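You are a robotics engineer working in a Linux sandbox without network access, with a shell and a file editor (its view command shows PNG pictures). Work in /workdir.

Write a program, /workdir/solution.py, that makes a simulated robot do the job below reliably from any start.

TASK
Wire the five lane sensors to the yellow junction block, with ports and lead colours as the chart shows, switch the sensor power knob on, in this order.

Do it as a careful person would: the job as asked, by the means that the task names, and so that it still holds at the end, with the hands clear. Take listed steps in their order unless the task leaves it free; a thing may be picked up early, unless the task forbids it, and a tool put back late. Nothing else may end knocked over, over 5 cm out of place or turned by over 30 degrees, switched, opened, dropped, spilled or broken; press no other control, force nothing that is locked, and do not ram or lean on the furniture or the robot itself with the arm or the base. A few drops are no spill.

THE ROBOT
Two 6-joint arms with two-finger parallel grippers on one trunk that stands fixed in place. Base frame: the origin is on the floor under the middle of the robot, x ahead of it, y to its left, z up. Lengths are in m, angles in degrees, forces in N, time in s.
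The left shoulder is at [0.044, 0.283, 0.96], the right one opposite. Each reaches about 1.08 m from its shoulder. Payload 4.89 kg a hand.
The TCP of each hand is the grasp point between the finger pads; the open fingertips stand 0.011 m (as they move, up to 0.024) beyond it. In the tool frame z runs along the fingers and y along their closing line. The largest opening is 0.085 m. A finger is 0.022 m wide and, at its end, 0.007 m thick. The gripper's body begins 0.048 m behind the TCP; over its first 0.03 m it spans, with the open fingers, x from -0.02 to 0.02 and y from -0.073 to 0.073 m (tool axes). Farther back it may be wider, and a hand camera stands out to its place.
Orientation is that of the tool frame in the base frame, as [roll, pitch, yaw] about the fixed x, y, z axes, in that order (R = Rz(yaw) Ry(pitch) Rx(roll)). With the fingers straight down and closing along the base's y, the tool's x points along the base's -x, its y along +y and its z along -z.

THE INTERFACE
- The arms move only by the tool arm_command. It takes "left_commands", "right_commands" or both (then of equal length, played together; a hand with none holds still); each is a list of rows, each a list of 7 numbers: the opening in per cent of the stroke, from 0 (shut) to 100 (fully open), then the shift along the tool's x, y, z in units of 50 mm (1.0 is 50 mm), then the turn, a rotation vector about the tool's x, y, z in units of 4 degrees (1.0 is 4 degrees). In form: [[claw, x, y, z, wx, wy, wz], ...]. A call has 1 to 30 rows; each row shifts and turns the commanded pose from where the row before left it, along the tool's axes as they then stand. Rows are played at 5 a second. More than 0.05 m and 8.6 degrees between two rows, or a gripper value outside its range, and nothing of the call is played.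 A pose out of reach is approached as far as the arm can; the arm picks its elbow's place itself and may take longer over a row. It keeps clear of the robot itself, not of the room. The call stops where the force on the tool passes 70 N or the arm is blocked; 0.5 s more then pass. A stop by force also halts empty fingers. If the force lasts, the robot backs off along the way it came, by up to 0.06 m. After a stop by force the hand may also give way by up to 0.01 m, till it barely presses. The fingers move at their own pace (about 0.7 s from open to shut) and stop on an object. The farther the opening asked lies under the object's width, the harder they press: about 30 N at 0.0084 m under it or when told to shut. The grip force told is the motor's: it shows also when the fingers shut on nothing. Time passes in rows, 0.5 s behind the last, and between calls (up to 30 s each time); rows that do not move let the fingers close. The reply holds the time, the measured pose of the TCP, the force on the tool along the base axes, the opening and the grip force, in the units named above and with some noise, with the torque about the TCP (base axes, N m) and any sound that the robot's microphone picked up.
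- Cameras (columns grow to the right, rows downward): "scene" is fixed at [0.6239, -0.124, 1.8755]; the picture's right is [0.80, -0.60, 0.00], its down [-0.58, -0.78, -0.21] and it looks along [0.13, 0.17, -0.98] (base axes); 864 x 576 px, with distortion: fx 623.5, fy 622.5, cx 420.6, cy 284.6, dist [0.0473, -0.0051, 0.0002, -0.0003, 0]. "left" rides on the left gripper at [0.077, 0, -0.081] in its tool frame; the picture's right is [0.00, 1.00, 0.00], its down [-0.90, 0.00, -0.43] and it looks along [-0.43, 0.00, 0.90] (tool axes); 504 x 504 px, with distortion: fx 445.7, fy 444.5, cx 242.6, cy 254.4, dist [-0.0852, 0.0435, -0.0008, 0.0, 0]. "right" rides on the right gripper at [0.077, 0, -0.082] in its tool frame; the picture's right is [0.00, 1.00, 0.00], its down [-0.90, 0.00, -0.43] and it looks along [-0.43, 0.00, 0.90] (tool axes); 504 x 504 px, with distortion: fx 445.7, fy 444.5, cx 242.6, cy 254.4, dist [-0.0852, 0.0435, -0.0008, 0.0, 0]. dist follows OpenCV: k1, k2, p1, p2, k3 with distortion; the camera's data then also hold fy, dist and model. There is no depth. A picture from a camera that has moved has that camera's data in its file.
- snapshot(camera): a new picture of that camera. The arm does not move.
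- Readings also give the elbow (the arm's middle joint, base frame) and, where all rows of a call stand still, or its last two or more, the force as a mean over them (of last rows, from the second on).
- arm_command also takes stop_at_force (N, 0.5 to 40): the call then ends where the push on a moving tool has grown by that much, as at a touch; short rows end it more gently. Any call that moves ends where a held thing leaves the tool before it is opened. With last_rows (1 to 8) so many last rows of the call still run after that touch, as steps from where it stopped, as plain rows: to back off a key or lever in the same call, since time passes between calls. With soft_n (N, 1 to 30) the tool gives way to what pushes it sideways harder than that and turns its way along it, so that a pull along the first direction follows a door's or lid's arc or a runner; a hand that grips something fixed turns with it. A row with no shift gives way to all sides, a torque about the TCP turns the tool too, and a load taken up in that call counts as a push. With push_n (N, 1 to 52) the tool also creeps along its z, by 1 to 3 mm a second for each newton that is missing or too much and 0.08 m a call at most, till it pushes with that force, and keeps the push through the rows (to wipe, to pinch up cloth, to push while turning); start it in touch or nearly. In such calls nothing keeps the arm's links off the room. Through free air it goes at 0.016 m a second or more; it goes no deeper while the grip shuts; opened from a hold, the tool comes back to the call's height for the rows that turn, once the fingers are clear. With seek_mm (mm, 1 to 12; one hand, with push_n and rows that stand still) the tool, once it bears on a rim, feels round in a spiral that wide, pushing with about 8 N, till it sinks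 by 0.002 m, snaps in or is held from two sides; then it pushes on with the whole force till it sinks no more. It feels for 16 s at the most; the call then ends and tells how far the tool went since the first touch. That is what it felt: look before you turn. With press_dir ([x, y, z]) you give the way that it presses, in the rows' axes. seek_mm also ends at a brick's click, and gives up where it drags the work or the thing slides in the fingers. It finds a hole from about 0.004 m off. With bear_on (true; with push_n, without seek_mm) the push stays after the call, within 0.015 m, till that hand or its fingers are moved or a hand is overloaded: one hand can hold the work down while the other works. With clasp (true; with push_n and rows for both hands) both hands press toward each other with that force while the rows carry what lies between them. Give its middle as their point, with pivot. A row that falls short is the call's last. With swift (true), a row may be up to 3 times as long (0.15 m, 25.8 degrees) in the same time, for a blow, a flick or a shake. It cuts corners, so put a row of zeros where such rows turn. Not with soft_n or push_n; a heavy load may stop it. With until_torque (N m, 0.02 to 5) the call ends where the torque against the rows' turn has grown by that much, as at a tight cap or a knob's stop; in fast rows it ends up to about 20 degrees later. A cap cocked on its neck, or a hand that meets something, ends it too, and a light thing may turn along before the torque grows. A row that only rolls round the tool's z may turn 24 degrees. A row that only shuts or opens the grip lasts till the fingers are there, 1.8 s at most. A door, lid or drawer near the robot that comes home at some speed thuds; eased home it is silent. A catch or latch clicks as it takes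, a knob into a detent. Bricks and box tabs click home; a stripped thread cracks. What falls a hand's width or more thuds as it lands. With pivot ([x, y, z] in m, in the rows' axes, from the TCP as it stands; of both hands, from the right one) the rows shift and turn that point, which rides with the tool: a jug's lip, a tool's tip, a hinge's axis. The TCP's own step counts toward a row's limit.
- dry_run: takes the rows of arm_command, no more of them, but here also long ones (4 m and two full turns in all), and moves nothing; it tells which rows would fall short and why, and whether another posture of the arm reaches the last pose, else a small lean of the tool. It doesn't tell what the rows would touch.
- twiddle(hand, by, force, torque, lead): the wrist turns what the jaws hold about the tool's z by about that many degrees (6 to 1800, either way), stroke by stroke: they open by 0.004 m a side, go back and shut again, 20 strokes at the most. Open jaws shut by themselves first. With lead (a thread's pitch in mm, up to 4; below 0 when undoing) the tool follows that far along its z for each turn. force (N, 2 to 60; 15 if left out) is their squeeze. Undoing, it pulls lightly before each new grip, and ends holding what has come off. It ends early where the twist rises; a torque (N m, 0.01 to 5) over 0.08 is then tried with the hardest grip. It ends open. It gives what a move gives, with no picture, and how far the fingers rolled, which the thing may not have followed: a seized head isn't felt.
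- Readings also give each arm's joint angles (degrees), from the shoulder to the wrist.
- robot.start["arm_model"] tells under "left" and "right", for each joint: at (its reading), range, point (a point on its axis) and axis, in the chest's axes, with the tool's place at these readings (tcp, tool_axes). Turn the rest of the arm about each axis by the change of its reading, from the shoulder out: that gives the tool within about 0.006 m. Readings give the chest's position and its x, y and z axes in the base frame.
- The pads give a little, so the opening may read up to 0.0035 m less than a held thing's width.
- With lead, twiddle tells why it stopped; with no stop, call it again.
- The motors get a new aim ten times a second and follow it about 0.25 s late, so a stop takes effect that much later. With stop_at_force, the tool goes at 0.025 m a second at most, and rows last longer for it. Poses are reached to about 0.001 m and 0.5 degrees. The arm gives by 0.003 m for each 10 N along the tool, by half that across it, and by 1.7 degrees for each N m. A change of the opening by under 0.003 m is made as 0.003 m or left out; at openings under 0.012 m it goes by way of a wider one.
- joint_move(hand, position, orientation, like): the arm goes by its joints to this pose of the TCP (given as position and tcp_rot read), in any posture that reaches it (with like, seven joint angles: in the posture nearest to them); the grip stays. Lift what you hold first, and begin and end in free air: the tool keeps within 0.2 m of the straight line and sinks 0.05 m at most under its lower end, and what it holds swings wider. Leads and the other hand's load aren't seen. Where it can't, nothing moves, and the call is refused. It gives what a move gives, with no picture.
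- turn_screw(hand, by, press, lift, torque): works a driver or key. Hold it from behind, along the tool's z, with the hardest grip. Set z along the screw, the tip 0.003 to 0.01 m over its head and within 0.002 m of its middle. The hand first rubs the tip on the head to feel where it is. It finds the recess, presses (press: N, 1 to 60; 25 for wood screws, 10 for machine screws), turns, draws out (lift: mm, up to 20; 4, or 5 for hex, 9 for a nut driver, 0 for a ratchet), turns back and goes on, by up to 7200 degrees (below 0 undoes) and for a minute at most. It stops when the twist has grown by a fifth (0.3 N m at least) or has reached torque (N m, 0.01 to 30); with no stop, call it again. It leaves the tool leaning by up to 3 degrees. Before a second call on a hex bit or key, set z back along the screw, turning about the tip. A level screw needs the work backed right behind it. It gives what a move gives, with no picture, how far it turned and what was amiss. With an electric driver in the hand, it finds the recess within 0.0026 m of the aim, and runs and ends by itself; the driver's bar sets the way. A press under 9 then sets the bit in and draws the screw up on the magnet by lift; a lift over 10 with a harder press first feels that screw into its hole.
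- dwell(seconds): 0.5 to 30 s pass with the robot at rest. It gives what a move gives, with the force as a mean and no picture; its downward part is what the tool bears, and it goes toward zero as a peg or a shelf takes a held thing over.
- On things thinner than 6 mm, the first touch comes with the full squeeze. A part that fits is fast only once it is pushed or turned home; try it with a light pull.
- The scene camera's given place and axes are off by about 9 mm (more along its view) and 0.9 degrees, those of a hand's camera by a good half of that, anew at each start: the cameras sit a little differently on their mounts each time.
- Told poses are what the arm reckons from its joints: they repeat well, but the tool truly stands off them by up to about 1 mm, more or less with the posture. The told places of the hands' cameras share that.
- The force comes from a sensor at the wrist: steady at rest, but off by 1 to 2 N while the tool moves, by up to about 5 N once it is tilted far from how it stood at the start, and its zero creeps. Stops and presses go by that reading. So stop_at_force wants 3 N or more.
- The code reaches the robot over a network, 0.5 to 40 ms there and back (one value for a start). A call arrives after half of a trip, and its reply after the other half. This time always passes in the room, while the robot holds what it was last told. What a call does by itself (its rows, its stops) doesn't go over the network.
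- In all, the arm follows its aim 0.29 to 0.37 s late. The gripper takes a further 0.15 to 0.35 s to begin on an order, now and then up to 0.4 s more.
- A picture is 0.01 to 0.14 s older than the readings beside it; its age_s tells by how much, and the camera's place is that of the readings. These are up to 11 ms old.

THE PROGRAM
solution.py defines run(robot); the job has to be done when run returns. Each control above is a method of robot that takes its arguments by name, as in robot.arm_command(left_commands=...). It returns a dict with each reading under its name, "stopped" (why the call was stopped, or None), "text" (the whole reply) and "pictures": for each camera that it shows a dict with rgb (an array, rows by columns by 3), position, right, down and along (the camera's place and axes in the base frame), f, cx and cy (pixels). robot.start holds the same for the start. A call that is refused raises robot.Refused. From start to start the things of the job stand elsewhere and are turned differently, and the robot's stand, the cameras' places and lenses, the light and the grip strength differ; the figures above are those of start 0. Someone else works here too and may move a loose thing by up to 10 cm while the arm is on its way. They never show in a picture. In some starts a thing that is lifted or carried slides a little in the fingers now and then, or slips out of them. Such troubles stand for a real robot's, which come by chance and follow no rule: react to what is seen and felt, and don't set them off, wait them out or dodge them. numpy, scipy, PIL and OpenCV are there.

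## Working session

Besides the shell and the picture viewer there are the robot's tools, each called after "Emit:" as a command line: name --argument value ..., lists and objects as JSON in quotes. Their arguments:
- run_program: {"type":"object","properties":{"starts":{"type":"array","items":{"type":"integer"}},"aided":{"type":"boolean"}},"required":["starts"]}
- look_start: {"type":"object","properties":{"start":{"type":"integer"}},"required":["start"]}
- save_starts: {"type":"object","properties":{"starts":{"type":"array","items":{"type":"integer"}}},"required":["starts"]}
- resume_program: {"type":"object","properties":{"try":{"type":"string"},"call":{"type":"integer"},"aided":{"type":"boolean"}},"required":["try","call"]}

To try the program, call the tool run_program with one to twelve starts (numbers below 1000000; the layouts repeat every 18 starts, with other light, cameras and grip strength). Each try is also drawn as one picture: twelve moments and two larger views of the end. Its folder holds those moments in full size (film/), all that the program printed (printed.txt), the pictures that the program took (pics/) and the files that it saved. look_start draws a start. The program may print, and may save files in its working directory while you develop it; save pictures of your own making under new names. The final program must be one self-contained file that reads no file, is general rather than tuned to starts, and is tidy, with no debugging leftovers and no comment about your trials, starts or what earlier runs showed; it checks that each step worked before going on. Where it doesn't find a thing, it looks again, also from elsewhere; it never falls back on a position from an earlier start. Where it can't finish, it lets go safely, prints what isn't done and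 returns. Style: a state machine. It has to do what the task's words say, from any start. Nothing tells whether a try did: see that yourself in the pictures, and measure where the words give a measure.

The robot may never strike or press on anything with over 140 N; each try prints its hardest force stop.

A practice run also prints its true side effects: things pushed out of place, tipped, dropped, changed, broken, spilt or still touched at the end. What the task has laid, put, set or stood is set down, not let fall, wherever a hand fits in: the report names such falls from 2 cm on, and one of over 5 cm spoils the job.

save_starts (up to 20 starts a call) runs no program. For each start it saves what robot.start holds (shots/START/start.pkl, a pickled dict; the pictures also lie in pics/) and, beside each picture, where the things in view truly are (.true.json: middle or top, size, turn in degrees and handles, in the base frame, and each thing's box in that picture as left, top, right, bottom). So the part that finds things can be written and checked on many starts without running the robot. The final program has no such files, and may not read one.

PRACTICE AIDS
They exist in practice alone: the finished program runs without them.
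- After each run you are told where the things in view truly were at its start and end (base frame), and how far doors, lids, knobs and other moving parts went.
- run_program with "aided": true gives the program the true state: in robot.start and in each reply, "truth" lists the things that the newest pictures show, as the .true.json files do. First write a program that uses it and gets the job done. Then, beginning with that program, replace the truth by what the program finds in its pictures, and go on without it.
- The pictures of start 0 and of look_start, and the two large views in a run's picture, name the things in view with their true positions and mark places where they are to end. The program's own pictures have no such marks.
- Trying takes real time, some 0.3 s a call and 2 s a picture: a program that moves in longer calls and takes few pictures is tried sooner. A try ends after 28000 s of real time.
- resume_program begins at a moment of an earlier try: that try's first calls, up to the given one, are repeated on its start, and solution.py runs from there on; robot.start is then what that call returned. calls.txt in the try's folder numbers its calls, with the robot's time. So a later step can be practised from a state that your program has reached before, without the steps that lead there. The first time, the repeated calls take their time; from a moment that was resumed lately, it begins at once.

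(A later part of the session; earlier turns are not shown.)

```bash
cd /workdir && cat dev/src/70_job.py
```

```text
# ---------------------------------------------------------------------------------- the job

class State(Enum):
    LOCATE = auto()
    READ_CHART = auto()
    SURVEY = auto()
    SEARCH = auto()
    CHOOSE = auto()
    EXAMINE = auto()
    PINCH = auto()
    CARRY = auto()
    INSERT = auto()
    INSPECT = auto()
    LAY_DOWN = auto()
    DRAW_CLEAR = auto()
    RESEAT = auto()
    VERIFY = auto()
    SWITCH_ON = auto()
    GIVE_UP = auto()
    PARK = auto()
    DONE = auto()


class Job:
    """The state machine. Each state is a method that returns the next state."""

    def __init__(self, robot):
        self.link = Link(robot)
        self.left, self.right = Arm(self.link, "left"), Arm(self.link, "right")
        self.bench = None
        self.ends = []
        self.seated, self.reseated = set(), set()
        self.loose = {}
        self.sights = []
        self.tries = Counter()
        self.hindered = Counter()
        self.end = self.around = self.hand = self.held = None
        self.powered = False
        self.trouble = None

    def run(self, state=State.LOCATE):
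        while state is not State.DONE:
            self.tries[state] += 1
            try:
                state = getattr(self, state.name.lower())()
            except self.link.robot.Refused as refusal:
                self.trouble = f"the robot refused a call: {refusal}"
                state = {State.GIVE_UP: State.PARK, State.PARK: State.DONE}.get(state, State.GIVE_UP)
        self.report()

    def report(self):
        if self.trouble:
            print(f"Stopped: {self.trouble}.")
        if not self.ends:
            print("Not done: no lead is plugged in.")
        for end in self.ends:
            if end not in self.seated:
                print(f"Not done: {end}.")
        print("All five sensors are wired and the power is on." if self.powered else "Not done: the power is not on.")

    def fail(self, trouble):
        self.trouble = trouble
        return State.GIVE_UP

    # ------------------------------------------------------------------------------ shared moves

    @property
    def arm(self):
        return self.end.arm

    @property
    def open_ends(self):
        return [end for end in self.ends if end not in self.seated]

    def other_plugs(self, end):
        return [other.seated for other in self.seated] + [plug for other, plug in self.loose.items() if other is not end]

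    def travel(self, arm, pose):
        """Take an empty hand to a pose, crossing over above the fixtures."""
        def lifted(low):
            return low.shifted(max(self.bench.height + TRAVEL_HEIGHT - low.point[2], 0.0) * UP)
        return arm.go(lifted(arm.pose), lifted(pose), pose)

    def back_off(self, arm, distance):
        arm.go(arm.pose.shifted(-distance * arm.pose.axes[:, 2]), step=0.015)

    def let_go(self, arm):
        arm.grip(max(arm.gap, 0.004) + 0.009)
        self.back_off(arm, 0.055)

    def stand_by(self, arm):
        """Take a hand to where it is out of the way and overlooks its half of the leads."""
        fixture, aside = (self.bench.rail, 0.13) if arm is self.left else (self.bench.block, -0.14)
        arm.opening = arm.opening if arm.pose.point[2] < self.bench.height + 0.04 else STROKE
        return self.travel(arm, Pose(fixture.to_base(np.array([-0.25, aside, 0.39])), fixture.yaw))

    def view(self, arm, target, distance, **attitude):
        """Look at a point, if the arm can get there without touching anything; else None."""
        pose = Pose.looking_at(target, distance, **attitude)
        points = pose.to_base(hand_points(arm.opening))
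        clear = self.bench.distance(points).min() > 0.015 and points[:, 2].min() > self.bench.height + 0.06
        if clear and arm.reaches(pose) and self.travel(arm, pose):
            return arm.look(self.bench)
        return None

    def view_down(self, arm, target, yaw):
        """Look at a point from as steeply above it as the arm can; None if it can't at all."""
        tilts = sorted(itertools.product((-5.0, 6.0, 18.0, 30.0), (0.0, 12.0, -12.0, 25.0, -25.0)),
                       key=lambda tilt: np.hypot(tilt[0] + 5.0, tilt[1]))
        for facing, (lean, roll) in itertools.product((float(np.clip(yaw, -135.0, 135.0)), self.bench.block.yaw), tilts):
            sight = self.view(arm, target, 0.24, yaw=facing, lean=lean, roll=roll, above_middle=14.0)
            if sight is not None:
                return sight
        return None

    # ------------------------------------------------------------------------------ getting to know the bench

    def first_views(self):
        yield View(self.link.picture("scene"))
        for arm in (self.right, self.left):
            yield View(arm.picture()).hide_fingers(arm.pose, arm.gap)

    def locate(self):
        """Find the block and the sensor rail, and calibrate each hand's camera on one of them."""
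        if self.tries[State.LOCATE] > 3:
            return self.fail("the junction block and the sensors weren't both found")
        for block in itertools.chain.from_iterable(map(block_candidates, self.first_views())):
            rail = Fixture(DIGITS, 0.065, RAIL_BOXES, block.middle + 0.36 * block.axes[:, 1], block.yaw)
            self.bench = Bench(block, rail)
            self.stand_by(self.left)
            block = self.measure(self.right, block, (0.0, 0.05, -0.05))
            if block is None:
                continue
            self.bench = Bench(block, replace(rail, middle=block.middle + 0.36 * block.axes[:, 1], yaw=block.yaw))
            self.stand_by(self.right)
            rail = self.measure(self.left, self.bench.rail, (0.0, 0.08, -0.06, 0.16, 0.24))
            if rail is not None:
                self.bench = Bench(block, rail)
                return State.READ_CHART
        for arm, side in ((self.left, 1.0), (self.right, -1.0)):
            arm.go(replace(arm.pose.shifted([-0.04, 0.08 * side, 0.04]), lean=10.0 * self.tries[State.LOCATE]))
        return State.LOCATE

    def measure(self, arm, guess, offsets):
        """The fixture placed by its rings, seen from several sides, or None."""
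        for offset in offsets:
            moved = replace(guess, middle=guess.middle + offset * guess.axes[:, 1])
            self.travel(arm, Pose.looking_at(moved.middle, 0.32, moved.yaw, 15.0))
            pictures = [arm.picture()]
            fixture = match_rings(View(pictures[0]), moved)
            if fixture is None:
                continue
            for yaw, lean, distance, aside in ((35, 30, 0.2, 0.0), (0, 40, 0.18, 0.07), (-35, 30, 0.2, 0.0), (0, 10, 0.21, -0.07)):
                arm.go(Pose.looking_at(fixture.middle + aside * fixture.axes[:, 1], distance, fixture.yaw + yaw, lean))
                pictures.append(arm.picture())
            mount = np.zeros(6)
            for _ in range(2):
                sightings = [sight_rings(View(picture, mount), fixture) for picture in pictures]
                fixture, mount, error = adjust(fixture, [seen for seen in sightings if len(seen[1])], mount)
            if error < 0.6 and sum(len(seen[1]) > 1 for seen in sightings) >= 4:
                arm.mount = mount
                return fixture
        return None

    def chart_pictures(self):
        self.stand_by(self.left)
        yield self.link.picture("scene")
        block = self.bench.block
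        for arm, aside, yaw in ((self.right, 0.1, 0.0), (self.left, 0.25, 0.0), (self.right, -0.05, 0.0),
                                (self.left, 0.2, -25.0), (self.right, 0.15, 25.0), (self.left, 0.4, 0.0)):
            target = block.to_base(np.array([0.25, aside, 0.15]))
            self.travel(arm, Pose.looking_at(target, 0.55, block.yaw + yaw, 30.0, above_middle=5.0))
            yield arm.picture()
            self.stand_by(arm)

    def read_chart(self):
        for picture in self.chart_pictures():
            chart = read_chart(picture["rgb"])
            if chart:
                for colour, (sensor, port) in chart.items():
                    self.ends += [End(colour, self.bench.rail, sensor, self.left), End(colour, self.bench.block, port, self.right)]
                return State.SURVEY
        return self.fail("the chart couldn't be read")

    # ------------------------------------------------------------------------------ finding the next plug

    def survey(self):
        """Overlook the bench with both hands and note where the loose plugs lie."""
        if self.link.take_sound("pop"):
            self.reseated.clear()
            return State.VERIFY
        if not self.open_ends:
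            return State.VERIFY
        if self.tries[State.SURVEY] > 45:
            return self.fail("too many tries were needed")
        for arm in (self.left, self.right):
            if arm.pose.point[2] < self.bench.height + 0.37 or arm.pose.lean > 5.0:
                self.stand_by(arm)
        self.sights = [arm.look(self.bench) for arm in (self.left, self.right)]
        if self.tries[State.SURVEY] == 1:
            depths = [depth for depth in map(bench_depth, self.sights) if depth]
            self.bench = replace(self.bench, depth=min(depths, default=self.bench.depth))
        self.note_plugs()
        return State.CHOOSE if self.loose else State.SEARCH

    def loose_plugs(self, sight, colour):
        seated = [end.seated.at(along) - sight.origin for end in self.seated if end.colour == colour
                  for along in (NUT_BACK, BODY_BACK, RELIEF_BACK)]
        return [plug for plug in find_plugs(sight, colour)
                if all(np.linalg.norm(np.cross(point, unit(plug.middle - sight.origin))) > 0.01 for point in seated)]

    def note_plugs(self):
        """Give each open end the loose plug of its colour that suits it best."""
        self.loose = {}
        for colour in COLOURS:
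            ends, plugs = [end for end in self.open_ends if end.colour == colour], []
            found = [plug for sight in self.sights if ends for plug in self.loose_plugs(sight, colour)]
            for plug in sorted(found, key=lambda plug: -plug.score):
                if len(plugs) < len(ends) and all(np.linalg.norm(plug.middle - other.middle) > 0.04 for other in plugs):
                    plugs.append(plug)
            if plugs:
                ways = [[np.sum((plug.middle - end.fixture.middle) ** 2) for plug in plugs] for end in ends]
                self.loose.update((ends[row], plugs[column]) for row, column in zip(*linear_sum_assignment(ways)))

    def search(self):
        """Look for missing plugs from nearer and from other sides."""
        for arm in dict.fromkeys(end.arm for end in self.open_ends):
            fixture, outwards = (self.bench.rail, 1.0) if arm is self.left else (self.bench.block, -1.0)
            for depth, aside, lean in ((0.08, 0.1, -10), (0.08, -0.12, -10), (0.2, 0.3, 0), (0.3, 0.1, 25), (0.3, -0.15, 25), (0.0, 0.3, 0)):
                target = fixture.to_base(np.array([-depth, outwards * aside, 0.0]))
                sight = self.view(arm, target, 0.33, yaw=fixture.yaw, lean=lean, above_middle=5.0)
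                if sight is not None:
                    self.sights.append(sight)
                    self.note_plugs()
                    if self.loose:
                        self.stand_by(arm)
                        return State.CHOOSE
            self.stand_by(arm)
        if self.tries[State.SEARCH] > 2:
            return self.fail("a plug wasn't found")
        return State.VERIFY

    def spills(self, end):
        """Whether the lead may be pushed over the bench's edge unless its other end goes in first."""
        other = next(other for other in self.ends if other.colour == end.colour and other is not end)
        if other not in self.loose:
            return False
        room, other_room = end.room(self.loose[other], self.bench), other.room(self.loose[end], self.bench)
        depth = np.mean([self.bench.in_front(self.loose[either].middle) for either in (end, other)])
        return depth > self.bench.depth / 2 and room < min(LEAD_LENGTH - 0.02, other_room - 0.06)

    def choose(self):
        """Take the plug that is easiest to grip and whose lead will be least in the way. The ports are
        filled from between the fixtures outwards, so that the leads don't wind round each other."""
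        middle = (self.bench.block.middle + self.bench.rail.middle) / 2
        outer = {end: np.linalg.norm(end.seated.front - middle) for end in self.loose}

        def cost(end):
            effort, pose = plan_pinch(end, Surroundings(self.loose[end], self.sights, self.other_plugs(end)))
            covered = sum(end.covers(plug) for other, plug in self.loose.items() if other is not end)
            passed = sum(other.arm is end.arm and outer[other] < outer[end] for other in self.loose)
            if pose is None:
                return 15.0 * outer[end] + 1.5 * self.hindered[end] - 4.0
            return (15.0 * outer[end] + 2.0 * passed + 6.0 * covered + 12.0 * self.spills(end)
                    + min(effort, 15.0) / 5.0 + 3.0 * self.hindered[end])

        self.end = min(self.loose, key=cost)
        self.tries[self.end] += 1
        return State.EXAMINE if self.tries[self.end] <= 12 else self.fail(f"{self.end} didn't succeed")

    def examine(self):
        """Look closely at the chosen plug and at what lies around it, and settle on a grip."""
        arm, end = self.arm, self.end
        plug, above = self.look_from_above(self.loose[end])
        if plug is None:
            self.hindered[end] += 1
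            return State.SURVEY
        sights = [above]
        self.around = Surroundings(plug, sights, self.other_plugs(end))
        cost, self.hand = plan_pinch(end, self.around)
        if self.hand is not None and self.around.crowding(self.hand, PLUG_OPENING + 0.008):
            for roll in (38.0, -38.0):
                sight = self.view(arm, plug.middle, 0.22, yaw=arm.pose.yaw, lean=0.0, roll=roll, above_middle=10.0)
                sights += [sight] if sight else []
            plug = raise_plug(plug, above, sights) if len(sights) > 1 else plug
            self.around = Surroundings(plug, sights, self.other_plugs(end))
            cost, self.hand = plan_pinch(end, self.around)
        if cost < HARDEST_GRIP and self.hindered[end] < 4:
            return State.PINCH
        self.hindered[end] += 1
        return State.DRAW_CLEAR if self.hindered[end] > 1 or self.hand is None or len(self.loose) == 1 else State.SURVEY

    def look_from_above(self, plug):
        """The plug as a close look shows it, and that sight; the look follows a plug that has moved."""
        arm = self.arm
        arm.opening = 0.06
        for _ in range(3):
            sight = self.view_down(arm, plug.middle, plug.yaw)
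            found = self.loose_plugs(sight, plug.colour) if sight else []
            if not found:
                break
            expected, plug = plug, max(found, key=lambda seen: seen.score - 2.0 * np.linalg.norm(seen.middle - plug.middle))
            if np.linalg.norm(plug.middle - expected.middle) < 0.035:
                self.loose[self.end] = plug
                return plug, sight
        return None, None

    # ------------------------------------------------------------------------------ plugging it in

    def hover(self, pose, opening):
        self.arm.opening = opening
        return self.travel(self.arm, pose.shifted(-HOVER * pose.axes[:, 2]))

    def descend(self, pose):
        """Lower the open fingers to the pose; tell whether they got down."""
        self.arm.go(pose.shifted(-0.008 * pose.axes[:, 2]), step=0.005, guard=4.0, tolerance=0.0015)
        if np.linalg.norm(self.arm.pose.point - pose.point) < 0.011:
            self.arm.go(pose, step=0.003, guard=4.0)
        return np.linalg.norm(self.arm.pose.point - pose.point) < 0.0018

    def pinch(self):
        """Check the plug once more from just above it, then grip it."""
        arm, end = self.arm, self.end
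        self.hover(self.hand, PLUG_OPENING)
        sights = [*self.around.sights, arm.look(self.bench)]
        plug = raise_plug(self.around.plug, sights[0], sights)
        if min(plug.score, fit_plug(plug, sights[-1:], FIXED).score) < LEAST_SCORE:
            self.hindered[end] += 1
            return State.SURVEY
        self.around = Surroundings(plug, sights, self.other_plugs(end))
        cost, self.hand = plan_pinch(end, self.around)
        if cost >= HARDEST_GRIP:
            self.hindered[end] += 1
            return State.SURVEY
        arm.go(self.hand.shifted(-HOVER * self.hand.axes[:, 2]), step=0.02)
        if self.descend(self.hand):
            self.held = in_hand(plug, arm.pose)
            arm.grip(0.0)
            self.held.front[1] = self.held.axis[1] = 0.0
            if self.holds_plug():
                return State.CARRY if self.firmly_held() else State.LAY_DOWN
        self.hindered[end] += 2
        arm.grip(PLUG_OPENING)
        self.back_off(arm, HOVER)
        return State.SURVEY

    def holds_plug(self):
        return 0.012 < self.arm.gap < 0.0162

    def firmly_held(self):
        """Whether the plug sits deep and straight enough between the pads to be pushed home."""
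        lean = np.degrees(np.arctan2(self.held.axis[2], -self.held.axis[0]))
        along = -self.held.front @ self.held.axis
        return -self.held.at(along)[2] > 0.0014 and -0.031 < along < -0.0145 and -6.0 < lean < 35.0

    def carrying_poses(self, goal):
        """From here to the goal: away from the fixtures, up, and across above the seated leads. The
        plug is turned last, so that it doesn't push the slack of its lead towards the bench's edge."""
        start = self.arm.pose

        def carried(pose, share):
            turned = replace(start.towards(goal, share), point=pose.point)
            middle = in_base(self.held, pose).middle
            outwards = max(CARRY_DISTANCE - self.bench.in_front(middle), 0.0) * self.bench.outwards
            return turned.shifted(outwards + (self.bench.height + CARRY_HEIGHT - middle[2]) * UP)

        share = next((share for share in (0.0, 0.25, 0.5, 0.75) if self.arm.reaches(carried(goal, share))), 1.0)
        return [start.shifted(-0.012 * start.axes[:, 2]), carried(start, 0.0), carried(goal, share), carried(goal, 1.0)]

    def carry(self):
        seating = self.end.seating_pose(self.held)
        if seating is None:
            return State.LAY_DOWN
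        arrived = self.arm.go(*self.carrying_poses(seating), step=0.005, guard=6.0)
        if not self.holds_plug():
            return self.release()
        if arrived:
            return State.INSERT
        self.hindered[self.end] += 1
        return State.LAY_DOWN

    def release(self):
        self.held = None
        self.let_go(self.arm)
        return State.SURVEY

    def push_home(self):
        """Push the held plug into its port: feel for the hole if the tip bears on the rim, and rock
        the plug if it sticks. Tell whether it snapped in."""
        arm, seated = self.arm, self.end.seated
        self.link.take_sound("snap")
        arm.push(seated.axis, 8.0)
        if (seated.front - in_base(self.held, arm.pose).front) @ seated.axis > TIP_END - 0.0012:
            arm.push(seated.axis, 10.0, seek_mm=6.0)
        snapped = self.link.take_sound("snap")
        for way in ("straight", "rocking", "seeking", "rocking"):
            if snapped or not self.holds_plug():
                break
            pivot = (seated.front - arm.pose.tcp) @ arm.pose.axes
            options = {"straight": {}, "seeking": {"seek_mm": 4.0}, "rocking": {"rows": ROCKING, "pivot": pivot.tolist()}}
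            arm.push(seated.axis, PUSH, **options[way])
            snapped = self.link.take_sound("snap")
        if self.holds_plug():
            arm.push(seated.axis, 2.0, STILL * 2)
        return snapped

    def insert(self):
        """Set the tip before the port and push the plug home; a plug that has sagged is tried higher."""
        arm, inwards = self.arm, self.end.seated.axis
        seating = self.end.seating_pose(self.held)
        for rise in (0.0, 0.005):
            before = seating.shifted(rise * UP - (TIP_END + 0.005) * inwards)
            arm.go(before.shifted(0.012 * UP - 0.008 * inwards), before, step=0.005, guard=6.0, tolerance=0.0015)
            if self.holds_plug() and np.linalg.norm(arm.pose.point - before.point) < 0.005 and self.push_home():
                self.release()
                return State.INSPECT
            if self.holds_plug():
                arm.go(arm.pose.shifted(-0.015 * inwards), self.carrying_poses(seating)[-1], step=0.005, guard=15.0)
            if not self.holds_plug():
                self.release()
                return State.INSPECT
        self.hindered[self.end] += 1
        return State.LAY_DOWN

    def standing_out(self, end, sight):
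        """How far the plug stands out of its port, or None if the sight doesn't show it there."""
        plug = fit_plug(replace(end.seated, front=end.seated.at(-0.002)), [sight], SOCKETED)
        return float((end.seated.front - plug.front) @ end.seated.axis) if plug.score > 0.4 else None

    def look_at_port(self, end):
        """The least that the plug stands out in looks from several sides, or None if none shows it."""
        distances = []
        for lean, roll in ((0.0, 0.0), (14.0, 0.0), (0.0, 18.0), (0.0, -18.0), (12.0, 25.0), (12.0, -25.0)):
            sight = self.view(end.arm, end.seated.middle, 0.24, yaw=end.fixture.yaw, lean=lean, roll=roll, above_middle=12.0)
            distance = self.standing_out(end, sight) if sight else None
            if distance is not None:
                distances.append(distance)
                if distance < HOME or len(distances) == 3:
                    break
        return min(distances, default=None)

    def hangs_loose(self, end):
        """Look at the port and note whether the end is seated; tell whether it wants another push."""
        distance = self.look_at_port(end)
        self.seated.discard(end)
        if distance is not None and (distance < HOME or end in self.reseated):
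            self.seated.add(end)
        return distance is not None and end not in self.seated

    def inspect(self):
        self.arm.opening = 0.06
        if self.hangs_loose(self.end):
            return State.RESEAT
        self.hindered[self.end] = 0
        return State.SURVEY

    def reseat(self):
        """Grip a plug that doesn't look home, draw it back a little and snap it in anew."""
        arm, end = self.arm, self.end
        self.tries[end] += 1
        if self.tries[end] > 12:
            return self.fail(f"{end} doesn't go home")
        plug = fit_plug(end.seated, [arm.look(self.bench)], SOCKETED)
        hand = Pose(np.zeros(3), end.fixture.yaw, 12.0)
        self.held = in_hand(plug, hand.shifted(plug.at(-0.0215) + 0.005 * hand.axes[:, 2]))
        pose = end.seating_pose(self.held).shifted(plug.front - end.seated.front)
        self.hover(pose, PLUG_OPENING + 0.003)
        if self.descend(pose):
            arm.grip(0.0)
            if self.holds_plug():
                arm.go(arm.pose.shifted(-0.005 * end.seated.axis), step=0.002)
                self.link.take_sound("pop")
                if self.push_home():
                    self.reseated.add(end)
        self.release()
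        return State.INSPECT

    # ------------------------------------------------------------------------------ making room

    def lay_down(self):
        """Put the held plug on a clear spot near where it lay, to take it anew."""
        arm, bench = self.arm, self.bench
        pitch = np.degrees(np.arcsin(in_base(self.held, self.hand).axis[2]))
        level = replace(self.hand, lean=self.hand.lean - pitch, roll=0.0)
        low = level.shifted((bench.height + BODY_RADIUS - in_base(self.held, level).middle[2]) * UP)
        around = Surroundings(in_base(self.held, low), self.sights, self.other_plugs(self.end))
        goal = plan_clearing(self.end, around, low, [end for end in self.ends if end is not self.end]) or low
        if arm.go(*self.carrying_poses(goal), step=0.005, guard=6.0):
            arm.go(goal.shifted(0.001 * UP), step=0.005, guard=4.0)
        elif self.holds_plug():
            arm.go(replace(arm.pose, point=bench.on_top(arm.pose.point, 0.005)), step=0.005, guard=4.0)
        return self.release()

    def draw_clear(self):
        """Take a plug that the fingers can't get beside by its shoulders, and draw it to a clear spot."""
        arm, end, plug = self.arm, self.end, self.around.plug
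        _, hand = plan_shoulder_grip(arm, self.around)
        if hand is None:
            return State.SURVEY
        self.hover(hand, SHOULDER_OPENING)
        self.descend(hand)
        if np.linalg.norm(arm.pose.point - hand.point) < 0.006:
            for squeeze in (0.005, 0.009):
                arm.grip(-BODY_BACK - squeeze)
            hand = arm.pose
            around = Surroundings(plug, self.sights, self.other_plugs(end))
            goal = plan_clearing(end, around, hand, [other for other in self.ends if other is not end])
            if goal and abs(arm.gap + BODY_BACK) < 0.003:
                goal = goal.shifted((self.bench.height + BODY_RADIUS - plug.middle[2]) * UP)
                lift = DRAW_HEIGHT * UP
                if arm.go(hand.shifted(lift), goal.shifted(lift), goal.shifted(0.002 * UP), step=0.005, guard=5.0):
                    self.hindered[end] = 0
        return self.release()

    # ------------------------------------------------------------------------------ finishing

    def verify(self):
        """See that every plug that was put in is still home."""
        if self.tries[State.VERIFY] > 12:
            return self.fail("the plugs don't stay in")
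        for arm in (self.left, self.right):
            self.stand_by(self.right if arm is self.left else self.left)
            for end in sorted((end for end in self.ends if end in self.seated and end.arm is arm), key=lambda end: end.name):
                if self.hangs_loose(end):
                    self.end = end
                    return State.RESEAT
        return State.SURVEY if self.open_ends else State.SWITCH_ON

    def switch_on(self):
        """Turn the knob till its mark points to ON."""
        arm, bench = self.right, self.bench
        arm.opening = 0.06
        sight = self.view(arm, bench.knob, 0.2, yaw=bench.block.yaw + 20.0, lean=15.0, above_middle=5.0)
        pointer = knob_pointer(sight, bench) if sight else None
        clicked = self.link.take_sound("click")
        if clicked if pointer is None else abs(pointer) < (20.0 if clicked else 4.0):
            self.powered = True
            return State.PARK
        if self.tries[State.SWITCH_ON] > 4:
            return self.fail("the knob didn't go to ON")
        start = 90.0 if pointer is None or pointer > 75.0 else pointer
        for lean in (25.0, 30.0, 35.0, 40.0):
            point = bench.knob - (0.015 - (lean - 25.0) / 10000.0) * UP
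            poses = [Pose(point, bench.block.yaw + angle, lean) for angle in (start, -2.0)]
            if all(arm.reaches(pose, 0.005) for pose in poses):
                break
        arm.opening = 0.03
        self.travel(arm, poses[0].shifted(0.04 * UP))
        if arm.go(poses[0], step=0.005, guard=5.0, tolerance=0.0015):
            arm.grip(0.0)
            if 0.008 < arm.gap < 0.016:
                arm.go(poses[1], step=0.002)
        arm.grip(0.03)
        arm.go(arm.pose.shifted(0.04 * UP), step=0.015)
        return State.SWITCH_ON

    def give_up(self):
        if self.held is not None:
            self.lay_down()
        return State.PARK

    def park(self):
        for arm in (self.left, self.right):
            if self.bench is not None:
                self.stand_by(arm)
        return State.DONE


def run(robot):
    Job(robot).run()
```

```bash
cd /workdir && cat dev/src/90_dev.py dev/tv.py dev/tl.py; ls runs/014_start37 | head -100 | tr '\n' ' '
```

```text
# ---- development hooks
import pickle as _pk, builtins as _bi, time as _tm, traceback as _tb
np.set_printoptions(suppress=True, precision=1, linewidth=200)
_log = open('log.txt', 'w'); _G = {'n': 0, 'job': None, 'state': '', 'truth': None}
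def _L(*a): _bi.print(f"{_G['job'].link.readings['clock']:.0f}", *[str(x).replace('np.float64', '') for x in a], file=_log, flush=True)
def _ps(p): return 'None' if p is None else f"({(p.point*1000).round(1)} y{p.yaw:.0f} l{p.lean:.0f} r{p.roll:.0f})"
def _pl(p): return 'None' if p is None else f"<{p.colour} {(p.at(-0.0175)*1000).round(1)} y{p.yaw:.0f} p{np.degrees(np.arcsin(np.clip(p.axis[2],-1,1))):.0f} s{p.score:.2f}>"
def _wrap(o, n, after):
    f = getattr(o, n) if not isinstance(o, dict) else o[n]
    def g(*a, **k):
        r = f(*a, **k); after(r, *a, **k); return r
    if isinstance(o, dict): o[n] = g
    else: setattr(o, n, g)
def _st(n):
    f = getattr(Job, n)
    def g(self):
        _G['job'] = self; _G['state'] = n
        _L('==', n.upper(), f"{self.end.colour} {self.end.name} h{self.hindered[self.end]}" if self.end and n not in ('survey', 'choose', 'verify', 'switch_on', 'park', 'search') else '', f"call {_G.get('calls',0)}")
        return f(self)
    setattr(Job, n, g)
for _s in State:
    if _s is not State.DONE: _st(_s.name.lower())
def _cmd(r, self, **k):
    _G['calls'] = _G.get('calls', 0) + 1
    side = 'left' if 'left_commands' in k else 'right'; arm = getattr(_G['job'], side)
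    h = self.readings.pop('heard', None)
    if r or h or 'push_n' in k: _L('    !', side, k.get('push_n', ''), 'seek' if 'seek_mm' in k else 'rock' if 'pivot' in k else '', _ps(arm.pose), 'F', arm.reading('wrist_force'), 'gap', arm.gap, h, (r or '')[:110])
Link_command = Link.command
_wrap(Link, 'command', _cmd)
def _pic(self, camera):
    rep = self.robot.snapshot(camera=camera); pic = rep['pictures'][camera]; _G['n'] += 1; _G['calls'] = _G.get('calls', 0) + 1
    j = _G['job']; arm = getattr(j, camera, None); name = f"p{_G['n']:03d}_{_G['state']}_{camera}"
    d = {'pic': pic, 'truth': rep.get('truth'), 'seated': [(e.colour, e.name) for e in j.seated]}
    if arm: d.update(mount=arm.mount, pose=(arm.pose.point, arm.pose.yaw, arm.pose.lean, arm.pose.roll), gap=arm.gap)
    if j.bench: d['bench'] = (j.bench.block.middle, j.bench.block.yaw, j.bench.rail.middle, j.bench.rail.yaw, j.bench.depth)
    ok, d['jpg'] = cv2.imencode('.png', pic['rgb']); d['pic'] = {k: v for k, v in pic.items() if k != 'rgb'}
    _pk.dump(d, open(name + '.pkl', 'wb')); _G['truth'] = rep.get('truth'); _G['last'] = name
    _L('    pic', name)
    return pic
Link.picture = _pic
def _tr(p):
    T = [np.array(t['centre']) for t in (_G['truth'] or []) if p is not None and t['name'] == p.colour + ' plug']
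    return '' if not T else f"err {min(((p.at(-0.0175)-t)*1000 for t in T), key=np.linalg.norm).round(1)}"
_wrap(Arm, 'go', lambda r, s, *p, **k: None if r else _L('    go failed', s.side, _ps(s.pose), '->', _ps(p[-1]), k))
_wrap(Arm, 'grip', lambda r, s, o: _L('    grip', round(o, 4), 'gap', s.gap, 'f', s.reading('grasp_force'), s.reading('wrist_force')) if o == 0 or abs(o-0.0235)<1e-6 else None)
_wrap(Job, 'measure', lambda r, s, arm, *a: _L('  measured', None if r is None else ((r.middle*1000).round(1), round(r.yaw, 2)), np.degrees(arm.mount[:3]), arm.mount[3:]*1000))
_wrap(Job, 'note_plugs', lambda r, s: _L('  loose', f"depth {s.bench.depth:.3f}", [f"{e.name}:{e.colour[:3]} {(p.middle[:2]*1000).round().astype(int)} y{p.yaw:.0f} s{p.score:.2f}" for e, p in s.loose.items()], 'MISSING' if len(s.loose) < len(s.open_ends) else '', [e.name for e in s.open_ends if e not in s.loose]))
_wrap(Job, 'look_from_above', lambda r, s, p: _L('  above', _pl(r[0]), _tr(r[0])))
_wrap(Job, 'spills', lambda r, s, e: _L('    spills', e.name) if r else None)
_wrap(Job, 'descend', lambda r, s, p: _L('  descend', r, (s.arm.pose.point-p.point)*1000, s.arm.reading('wrist_force')))
_wrap(Job, 'standing_out', lambda r, s, e, v: _L('  out', e.colour, e.name, None if r is None else round(r*1000, 1)))
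def _hl(h): return f"along {-h.front@h.axis*1000:.1f} depth {-h.at(-h.front@h.axis)[2]*1000:.1f} y {h.at(-.02)[1]*1000:.1f} lean {np.degrees(np.arctan2(h.axis[2],-h.axis[0])):.0f}"
_ins = Job.insert
def _insert(self):
    self.arm.picture(); _L('  hold gap', self.arm.gap, _hl(self.held), _tr(in_base(self.held, self.arm.pose)), [t['tilt'] for t in (_G['truth'] or []) if t['name'] == self.end.colour + ' plug' and np.linalg.norm(np.array(t['centre']) - self.arm.pose.point) < 0.05])
    return _ins(self)
Job.insert = _insert
_wrap(globals(), 'fit_plug', lambda r, *a: _G.__setitem__('fit', r))
_wrap(globals(), 'raise_plug', lambda r, *a: _L('  raised', _pl(r), _tr(r)))
_wrap(globals(), 'plan_pinch', lambda r, e, a: _L('  pinch plan' if _G['state'] != 'choose' else '    option', e.name, round(r[0], 1), _ps(r[1]), '' if r[1] is None else _hl(in_hand(a.plug, r[1])) + f" crowd {a.crowding(r[1], PLUG_OPENING)}") if _G['state'] != 'choose' or r[0] > 3 else None)
_wrap(globals(), 'plan_shoulder_grip', lambda r, arm, a: _L('  shoulder plan', round(r[0], 1), _ps(r[1])))
_wrap(globals(), 'plan_clearing', lambda r, e, a, h, x: _L('  clearing', _ps(h), '->', _ps(r)))
_wrap(globals(), 'knob_pointer', lambda r, *a: _L('  pointer', r))
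_wrap(globals(), 'read_chart', lambda r, *a: _L('  chart', r))
def _resume(robot):
    import glob
    folder, upto = open('/workdir/dev/resume.txt').read().split()
    s = _pk.load(open('/workdir/shots/0/start.pkl', 'rb')); robot.start = {k: s[k] for k in ('arm_model', 'chest position', 'chest axes')} | robot.dwell(seconds=0.5)
    j = Job(robot); _G['job'] = j
    for f in sorted(glob.glob(f'/workdir/runs/{folder}/p*.pkl')):
        if int(f.split('/')[-1][1:4]) > int(upto): break
        d = _pk.load(open(f, 'rb'))
        if 'mount' in d: getattr(j, f[:-4].split('_')[-1]).mount = d['mount']
    bm, by, rm, ry, dep = d['bench']
    j.bench = Bench(Fixture(LETTERS, 0.048, BLOCK_BOXES, bm, by), Fixture(DIGITS, 0.065, RAIL_BOXES, rm, ry), dep)
    for c, (a, b) in {'red': '1C', 'yellow': '2E', 'grey': '3A', 'blue': '4F', 'green': '5B'}.items():
        j.ends += [End(c, j.bench.rail, a, j.left), End(c, j.bench.block, b, j.right)]
    j.seated = {e for e in j.ends if (e.colour, e.name) in d['seated']}; j.tries[State.SURVEY] = 1
    j.run(State.SURVEY)
def run(robot):
    try: Job(robot).run() if robot.start.get('clock') == 0 else _resume(robot)
    except Exception:
        _log.write(_tb.format_exc()); _log.flush(); raise
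    _L('END', f"cpu {_tm.process_time():.0f}")
import sys
from tl import *
run=sys.argv[1]; sel=eval(sys.argv[2]) if len(sys.argv)>2 else None
S=surveys(run); ims=[]
for k,(a,b) in enumerate(S):
    if sel is not None and k not in sel: continue
    im=topview(a,b,res=0.0016); cv2.putText(im,f'{k} {a.split("/")[-1][:4]}',(5,15),0,0.5,(255,0,255),1); ims.append(im)
save(ims,2)
print(len(S))
from sol import *
import pickle,json,glob
def bench_for(ky): return Bench(Fixture(LETTERS,0.048,BLOCK_BOXES,np.array([0.869,ky,0.78]),0.),Fixture(DIGITS,0.065,RAIL_BOXES,np.array([0.869,ky+0.36,0.78]),0.))
def pose_of(st,hand):
    R=Rotation.from_euler('xyz',st[hand+'_tcp_rot'],degrees=True).as_matrix()
    yaw,roll,ml=Rotation.from_matrix(R*[-1,1,-1]).as_euler('ZXY',degrees=True)
    return Pose(np.array(st[hand+'_position'])+TIP_REACH*R[:,2],yaw,-ml,roll)
def shot(i,hand):
    s=pickle.load(open(f'shots/{i}/start.pkl','rb')); T=json.load(open(f'shots/{i}/pics/000_scene.true.json'))['things']
    ky=[t for t in T if 'knob' in t['name']][0]['pivot'][1]
    return Sight(s['pictures'][hand],np.zeros(6),pose_of(s,hand),0.085,bench_for(ky)),T
def old(f,hand):
    d=pickle.load(open(f,'rb'))
    return Sight(d['pic'],np.load(f'dev/mount_003_start0_{hand}.npy'),pose_of(d['st'],hand),d['st'][hand+'_finger_gap'],bench_for(-0.075))
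RGB={'red':(1,0,0),'yellow':(1,1,0),'green':(0,1,0),'blue':(0,0.3,1),'grey':(1,1,1)}
def mapimg(s):
    im=sum(m[...,None]*np.float32(RGB[c]) for c,m in s.colours.items())+(1-s.bare)[...,None]*np.float32([0.15,0,0.15])+(1-s.unhidden)[...,None]*0.15
    return (np.clip(im,0,1)*255).astype(np.uint8)
def save(ims,cols,f='dev/o.png'):
    ims=list(ims)
    while len(ims)%cols: ims.append(ims[0]*0)
    cv2.imwrite(f,np.vstack([np.hstack(ims[k:k+cols]) for k in range(0,len(ims),cols)])[:,:,::-1])
def draw(im,s,p,col=(255,0,255)):
    side=unit(np.cross(p.axis,p.middle-s.origin))
    for a,b,r in ((BODY_BACK,NUT_BACK,BODY_RADIUS),(NUT_BACK,0,BODY_RADIUS),(0,TIP_END,TIP_RADIUS)):
        q=s.project(np.array([p.at(a)+side*r,p.at(b)+side*r,p.at(b)-side*r,p.at(a)-side*r]))
        cv2.polylines(im,[np.round(q*16).astype(np.int32)],True,col,1,cv2.LINE_AA,4)
    cv2.putText(im,f'{p.colour[:3]}{p.score:.2f}',tuple((s.project(p.middle)+[-20,-14]).astype(int)),0,0.4,col,1)
def load(f):
    d=pickle.load(open(f,'rb')); pic=dict(d['pic']); pic['rgb']=cv2.imdecode(d['jpg'],1); d['pic']=pic
    if 'bench' in d and 'pose' in d:
        bm,by,rm,ry,dep=d['bench']
        d['B']=Bench(Fixture(LETTERS,0.048,BLOCK_BOXES,bm,by),Fixture(DIGITS,0.065,RAIL_BOXES,rm,ry),dep)
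        d['hand']=Pose(*d['pose']); d['s']=Sight(pic,d['mount'],d['hand'],d['gap'],d['B'])
    return d
def topview(fl,fr,res=0.0022):
    out=0;wt=0
    for f in (fl,fr):
        d=load(f); s=d['s']; ky=d['B'].block.middle[1]
        ys=np.arange(ky+0.72,ky-0.42,-res); xs=np.arange(0.90,0.53,-res)
        pts=np.stack(np.broadcast_arrays(xs[:,None],ys[None,:],0.743),-1)
        px=s.project(pts); w=s.sample(s.unhidden,pts)*np.clip(np.minimum(px[...,0],504-px[...,0]),0,None)**2+1e-6
        out=out+s.sample(white_balanced(s.rgb,s.bare>0),pts)*w[...,None]; wt=wt+w
    return np.clip(out/wt[...,None]*205,0,255).astype(np.uint8).copy()
def surveys(run):
    L=sorted(glob.glob(f'runs/{run}/p*_survey_left.pkl')); R=sorted(glob.glob(f'runs/{run}/p*_survey_right.pkl')); return list(zip(L,R))
calls.txt film film.png log.txt p001_locate_scene.pkl p002_locate_right.pkl p003_locate_right.pkl p004_locate_right.pkl p005_locate_right.pkl p006_locate_right.pkl p007_locate_left.pkl p008_locate_left.pkl p009_locate_left.pkl p010_locate_left.pkl p011_locate_left.pkl p012_read_chart_scene.pkl p013_read_chart_right.pkl p014_survey_left.pkl p015_survey_right.pkl p016_examine_right.pkl p017_survey_left.pkl p018_survey_right.pkl p019_examine_right.pkl p020_pinch_right.pkl p021_carry_right.pkl p022_inspect_right.pkl p023_survey_left.pkl p024_survey_right.pkl p025_examine_right.pkl p026_pinch_right.pkl p027_carry_right.pkl p028_inspect_right.pkl p029_survey_left.pkl p030_survey_right.pkl p031_examine_left.pkl p032_pinch_left.pkl p033_carry_left.pkl p034_inspect_left.pkl p035_survey_left.pkl p036_survey_right.pkl p037_examine_left.pkl p038_pinch_left.pkl p039_carry_left.pkl p040_inspect_left.pkl p041_survey_left.pkl p042_survey_right.pkl p043_examine_left.pkl p044_pinch_left.pkl p045_survey_left.pkl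 p046_survey_right.pkl p047_examine_left.pkl p048_pinch_left.pkl p049_carry_left.pkl p050_inspect_left.pkl p051_survey_left.pkl p052_survey_right.pkl p053_examine_right.pkl p054_pinch_right.pkl p055_carry_right.pkl p056_inspect_right.pkl p057_survey_left.pkl p058_survey_right.pkl p059_examine_left.pkl p060_pinch_left.pkl p061_carry_left.pkl p062_inspect_left.pkl p063_survey_left.pkl p064_survey_right.pkl p065_examine_right.pkl p066_examine_right.pkl p067_examine_right.pkl p068_pinch_right.pkl p069_survey_left.pkl p070_survey_right.pkl p071_examine_left.pkl p072_pinch_left.pkl p073_survey_left.pkl p074_survey_right.pkl p075_examine_right.pkl p076_pinch_right.pkl p077_carry_right.pkl p078_inspect_right.pkl p079_survey_left.pkl p080_survey_right.pkl p081_examine_right.pkl p082_pinch_right.pkl p083_carry_right.pkl p084_inspect_right.pkl p085_survey_left.pkl p086_survey_right.pkl p087_examine_left.pkl p088_survey_left.pkl p089_survey_right.pkl p090_examine_left.pkl p091_survey_left.pkl p092_survey_right.pkl p093_examine_left.pkl p094_survey_left.pkl p095_survey_right.pkl p096_examine_left.pkl 
```

```bash
cd /workdir && ls runs | tail -15; head -c 6000 runs/014_start37/log.txt
```

```text
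013_start32
013_start41
013_start59
014_start36
014_start37
014_start38
014_start39
014_start40
014_start42
014_start43
014_start44
014_start45
014_start46
014_start47
014_start77
0 == LOCATE  call 0
0     pic p001_locate_scene
6     pic p002_locate_right
9     pic p003_locate_right
11     pic p004_locate_right
13     pic p005_locate_right
16     pic p006_locate_right
16   measured (array([869.1, -24.4, 779.4]), (0.15)) [-0.2  0.2 -0.5] [-2.8 -3.  -2.4]
22     pic p007_locate_left
25     pic p008_locate_left
27     pic p009_locate_left
30     pic p010_locate_left
32     pic p011_locate_left
32   measured (array([869.4, 336.5, 780.8]), (-0.01)) [-0.5 -0.4 -0.4] [-1.3 -3.9 -0.8]
32 == READ_CHART  call 23
36     pic p012_read_chart_scene
36   chart None
39     pic p013_read_chart_right
39   chart {'red': ('1', 'C'), 'yellow': ('2', 'E'), 'grey': ('3', 'A'), 'blue': ('4', 'F'), 'green': ('5', 'B')}
39 == SURVEY  call 27
43     pic p014_survey_left
43     pic p015_survey_right
43   loose depth 0.296 ['1:red [652 356] y74 s0.84', 'C:red [ 732 -299] y-92 s0.79', '2:yel [712 574] y87 s0.85', 'E:yel [630 -92] y-95 s0.86', '5:gre [807 391] y80 s0.79', 'B:gre [ 680 -290] y-88 s0.80', '4:blu [690 441] y109 s0.84', 'F:blu [ 631 -221] y-94 s0.85', '3:gre [862 556] y75 s0.78', 'A:gre [ 842 -113] y-91 s0.78']  []
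43 == CHOOSE  call 30
43     spills C
43     option E 137.1 ([630.6 -89.2 742.6] y-95 l0 r0) along -25.0 depth 5.0 y -0.0 lean 0 crowd 136
43     option 5 16.1 ([807.  389.5 742.8] y80 l16 r0) along -23.6 depth 4.6 y -0.0 lean 16 crowd 15
43     option 4 39.3 ([689.  445.2 745.3] y109 l-0 r-14) along -17.5 depth 2.4 y -0.0 lean -0 crowd 36
43     option A inf None 
43 == EXAMINE grey A h0 call 30
50     pic p016_examine_right
50   above <grey [ 841.5 -120.3  747.6] y-91 p-0 s0.65> err [-1.5 -1.3  0.6]
50   pinch plan A inf None 
50 == DRAW_CLEAR grey A h1 call 32
50   shoulder plan 0.0 ([ 841.5 -121.6  749.1] y-1 l0 r0)
59   descend True [-0.2  0.2  0.4] [0.2, -0.1, -0.1]
63     grip 0.0235 gap 0.032 f 21.1 [-0.2, 0.2, 2.1]
63   clearing ([ 841.4 -121.4  750. ] y-1 l-0 r-0) -> ([ 781.4 -201.4  750. ] y-1 l-0 r-0)
74 == SURVEY  call 40
77     pic p017_survey_left
77     pic p018_survey_right
77   loose depth 0.296 ['1:red [652 356] y74 s0.84', 'C:red [ 731 -299] y-92 s0.79', '2:yel [712 574] y87 s0.86', 'E:yel [630 -92] y-95 s0.86', '5:gre [807 391] y81 s0.79', 'B:gre [ 680 -290] y-88 s0.78', '4:blu [690 441] y110 s0.85', 'F:blu [ 631 -221] y-94 s0.85', 'A:gre [ 783 -194] y-95 s0.80'] MISSING ['3']
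77 == CHOOSE  call 43
77     spills C
77     option E 143.5 ([629.9 -93.5 742.6] y-95 l0 r0) along -20.5 depth 5.0 y -0.0 lean 0 crowd 143
77     option 4 43.3 ([688.9 445.3 745.3] y110 l-0 r-14) along -17.5 depth 2.4 y -0.0 lean -0 crowd 40
77 == EXAMINE grey A h0 call 43
84     pic p019_examine_right
84   above <grey [ 782.1 -199.   747.6] y-95 p-0 s0.82> err [-0.9 -0.  -0.4]
84   pinch plan A 0.0 ([ 782.3 -196.7  742.7] y-95 l8 r0) along -19.8 depth 4.9 y 0.0 lean 8 crowd 0
84 == PINCH grey A h0 call 45
86     pic p020_pinch_right
86   raised <grey [ 782.1 -199.3  747.6] y-95 p-0 s0.82> err [-0.9 -0.3 -0.4]
86   pinch plan A 0.0 ([ 782.3 -197.   742.7] y-95 l8 r0) along -19.8 depth 4.9 y -0.0 lean 8 crowd 0
92   descend True [0.  0.1 0.1] [-0.1, 0.7, -0.1]
94     grip 0.0 gap 0.0147 f 22.2 [-0.3, 0.6, 0.1]
94 == CARRY grey A h0 call 51
112     pic p021_carry_right
112   hold gap 0.0152 along -19.9 depth 4.8 y 0.0 lean 8 err [ 0.  -0.2 -0.4] [90]
112 == INSERT grey A h0 call 55
118     ! right 8.0  ([843.   95.5 774.9] y0 l8 r8) F [-5.1, -1.5, 0.0] gap 0.0152 None 
120     ! right 21.0  ([850.8  95.8 775. ] y-0 l8 r7) F [-14.8, -5.4, 1.6] gap 0.0152 snap 
121     ! right 2.0  ([850.8  95.7 774.9] y0 l8 r8) F [-4.0, -1.9, 1.1] gap 0.0152 None 
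125 == INSPECT grey A h0 call 61
127     pic p022_inspect_right
127   out grey A -1.6
127 == SURVEY  call 63
131     pic p023_survey_left
131     pic p024_survey_right
131   loose depth 0.296 ['1:red [652 356] y73 s0.84', 'C:red [ 732 -299] y-92 s0.80', '2:yel [711 576] y84 s0.87', 'E:yel [628 -92] y-96 s0.86', '5:gre [811 392] y80 s0.81', 'B:gre [ 684 -292] y-93 s0.80', '4:blu [675 452] y92 s0.82', 'F:blu [ 620 -219] y-95 s0.85', '3:gre [879 604] y87 s0.77']  []
131 == CHOOSE  call 66
131     option 1 3.0 ([651.8 353.6 745.3] y73 l16 r-8) along -24.3 depth 2.2 y -0.0 lean 16 crowd 0
131     spills C
131     option E 121.9 ([627.4 -96.9 742.6] y-96 l0 r0) along -17.5 depth 5.0 y -0.0 lean 0 crowd 121
131     option 5 5.8 ([810.9 390.3 744.2] y80 l16 r0) along -24.0 depth 3.3 y -0.0 lean 16 crowd 4
131 == EXAMINE green B h0 call 66
138     pic p025_examine_right
138   above <green [ 683.4 -297.8  747.6] y-92 p0 s0.89> err [ 0.4  1.2 -0.4]
138   pinch plan B 0.0 ([ 683.5 -295.5  742.7] y-92 l8 r0) along -19.8 depth 4.9 y -0.0 lean 8 crowd 0
138 == PINCH green B h0 call 68
141     pic p026_pinch_right
141   raised <green [ 683.5 -297.8  747.6] y-93 p-0 s0.89> err [ 0.5  1.2 -0.4]
141   pinch plan B 0.0 ([ 683.6 -295.5  742.7] y-93 l8 r0) along -19.8 depth 4.9 y -0.0 lean 8 crowd 0
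147   descend True [-0.  -0.1 -0.2] [-0.1, -0.1, 0.2]
149     grip 0.0 gap 0.0147 f 21.6 [0.2, -0.4, 0.3]
149 == CARRY green B h0 call 74
172     pic p027_carry_right
172   hold gap 0.0147 along -19.7 depth 5.1 y 0.0 lean 8 err [-1.4  0.  -0.5] [91]
172 == INSERT green B h0 call 80
178     ! right 8.0  ([842.   46.7 774.4] y0 l8 r-0) F [-5.7, -2.5, 0.4] gap 0.0147 None 
180     ! right 21.0  ([849.6  46.8 774.8] y0 l8 r-0) F [-14.0, -4.2, 1.8] gap 0.0147 snap 
181     ! right 2.0  ([849.7  46.8 774.6] y0 l8 r-0) F [-2.0, -2.4, 0.0] gap 0.0147 None 
185 == INSPECT green B h0 call 86
187     pic p028_inspect_right
187   out green B -1.2
187 == SURVEY  call 88
191     pic p029_survey_left
191     pic p030_survey_right
191   loose depth 0.296 ['1:red [646 367] y72 s0.85', 'C:red [ 733 -299] y-92 s0.80', '2:yel [711 576] y85 s0.87', 'E:yel [628 -92] y-96 s0.86', '5:gre [748 456] y117 s0.79', '4:blu [676 452] y92 s0.83', 'F:blu [ 621 -219] y-95 s0.85', '3:gre [928 613] y55 s0.74']  []
191 == CHOOSE  call 91
191     spills C
191     option E 91.9 ([627.6 -97.1 742.6] y-9
```

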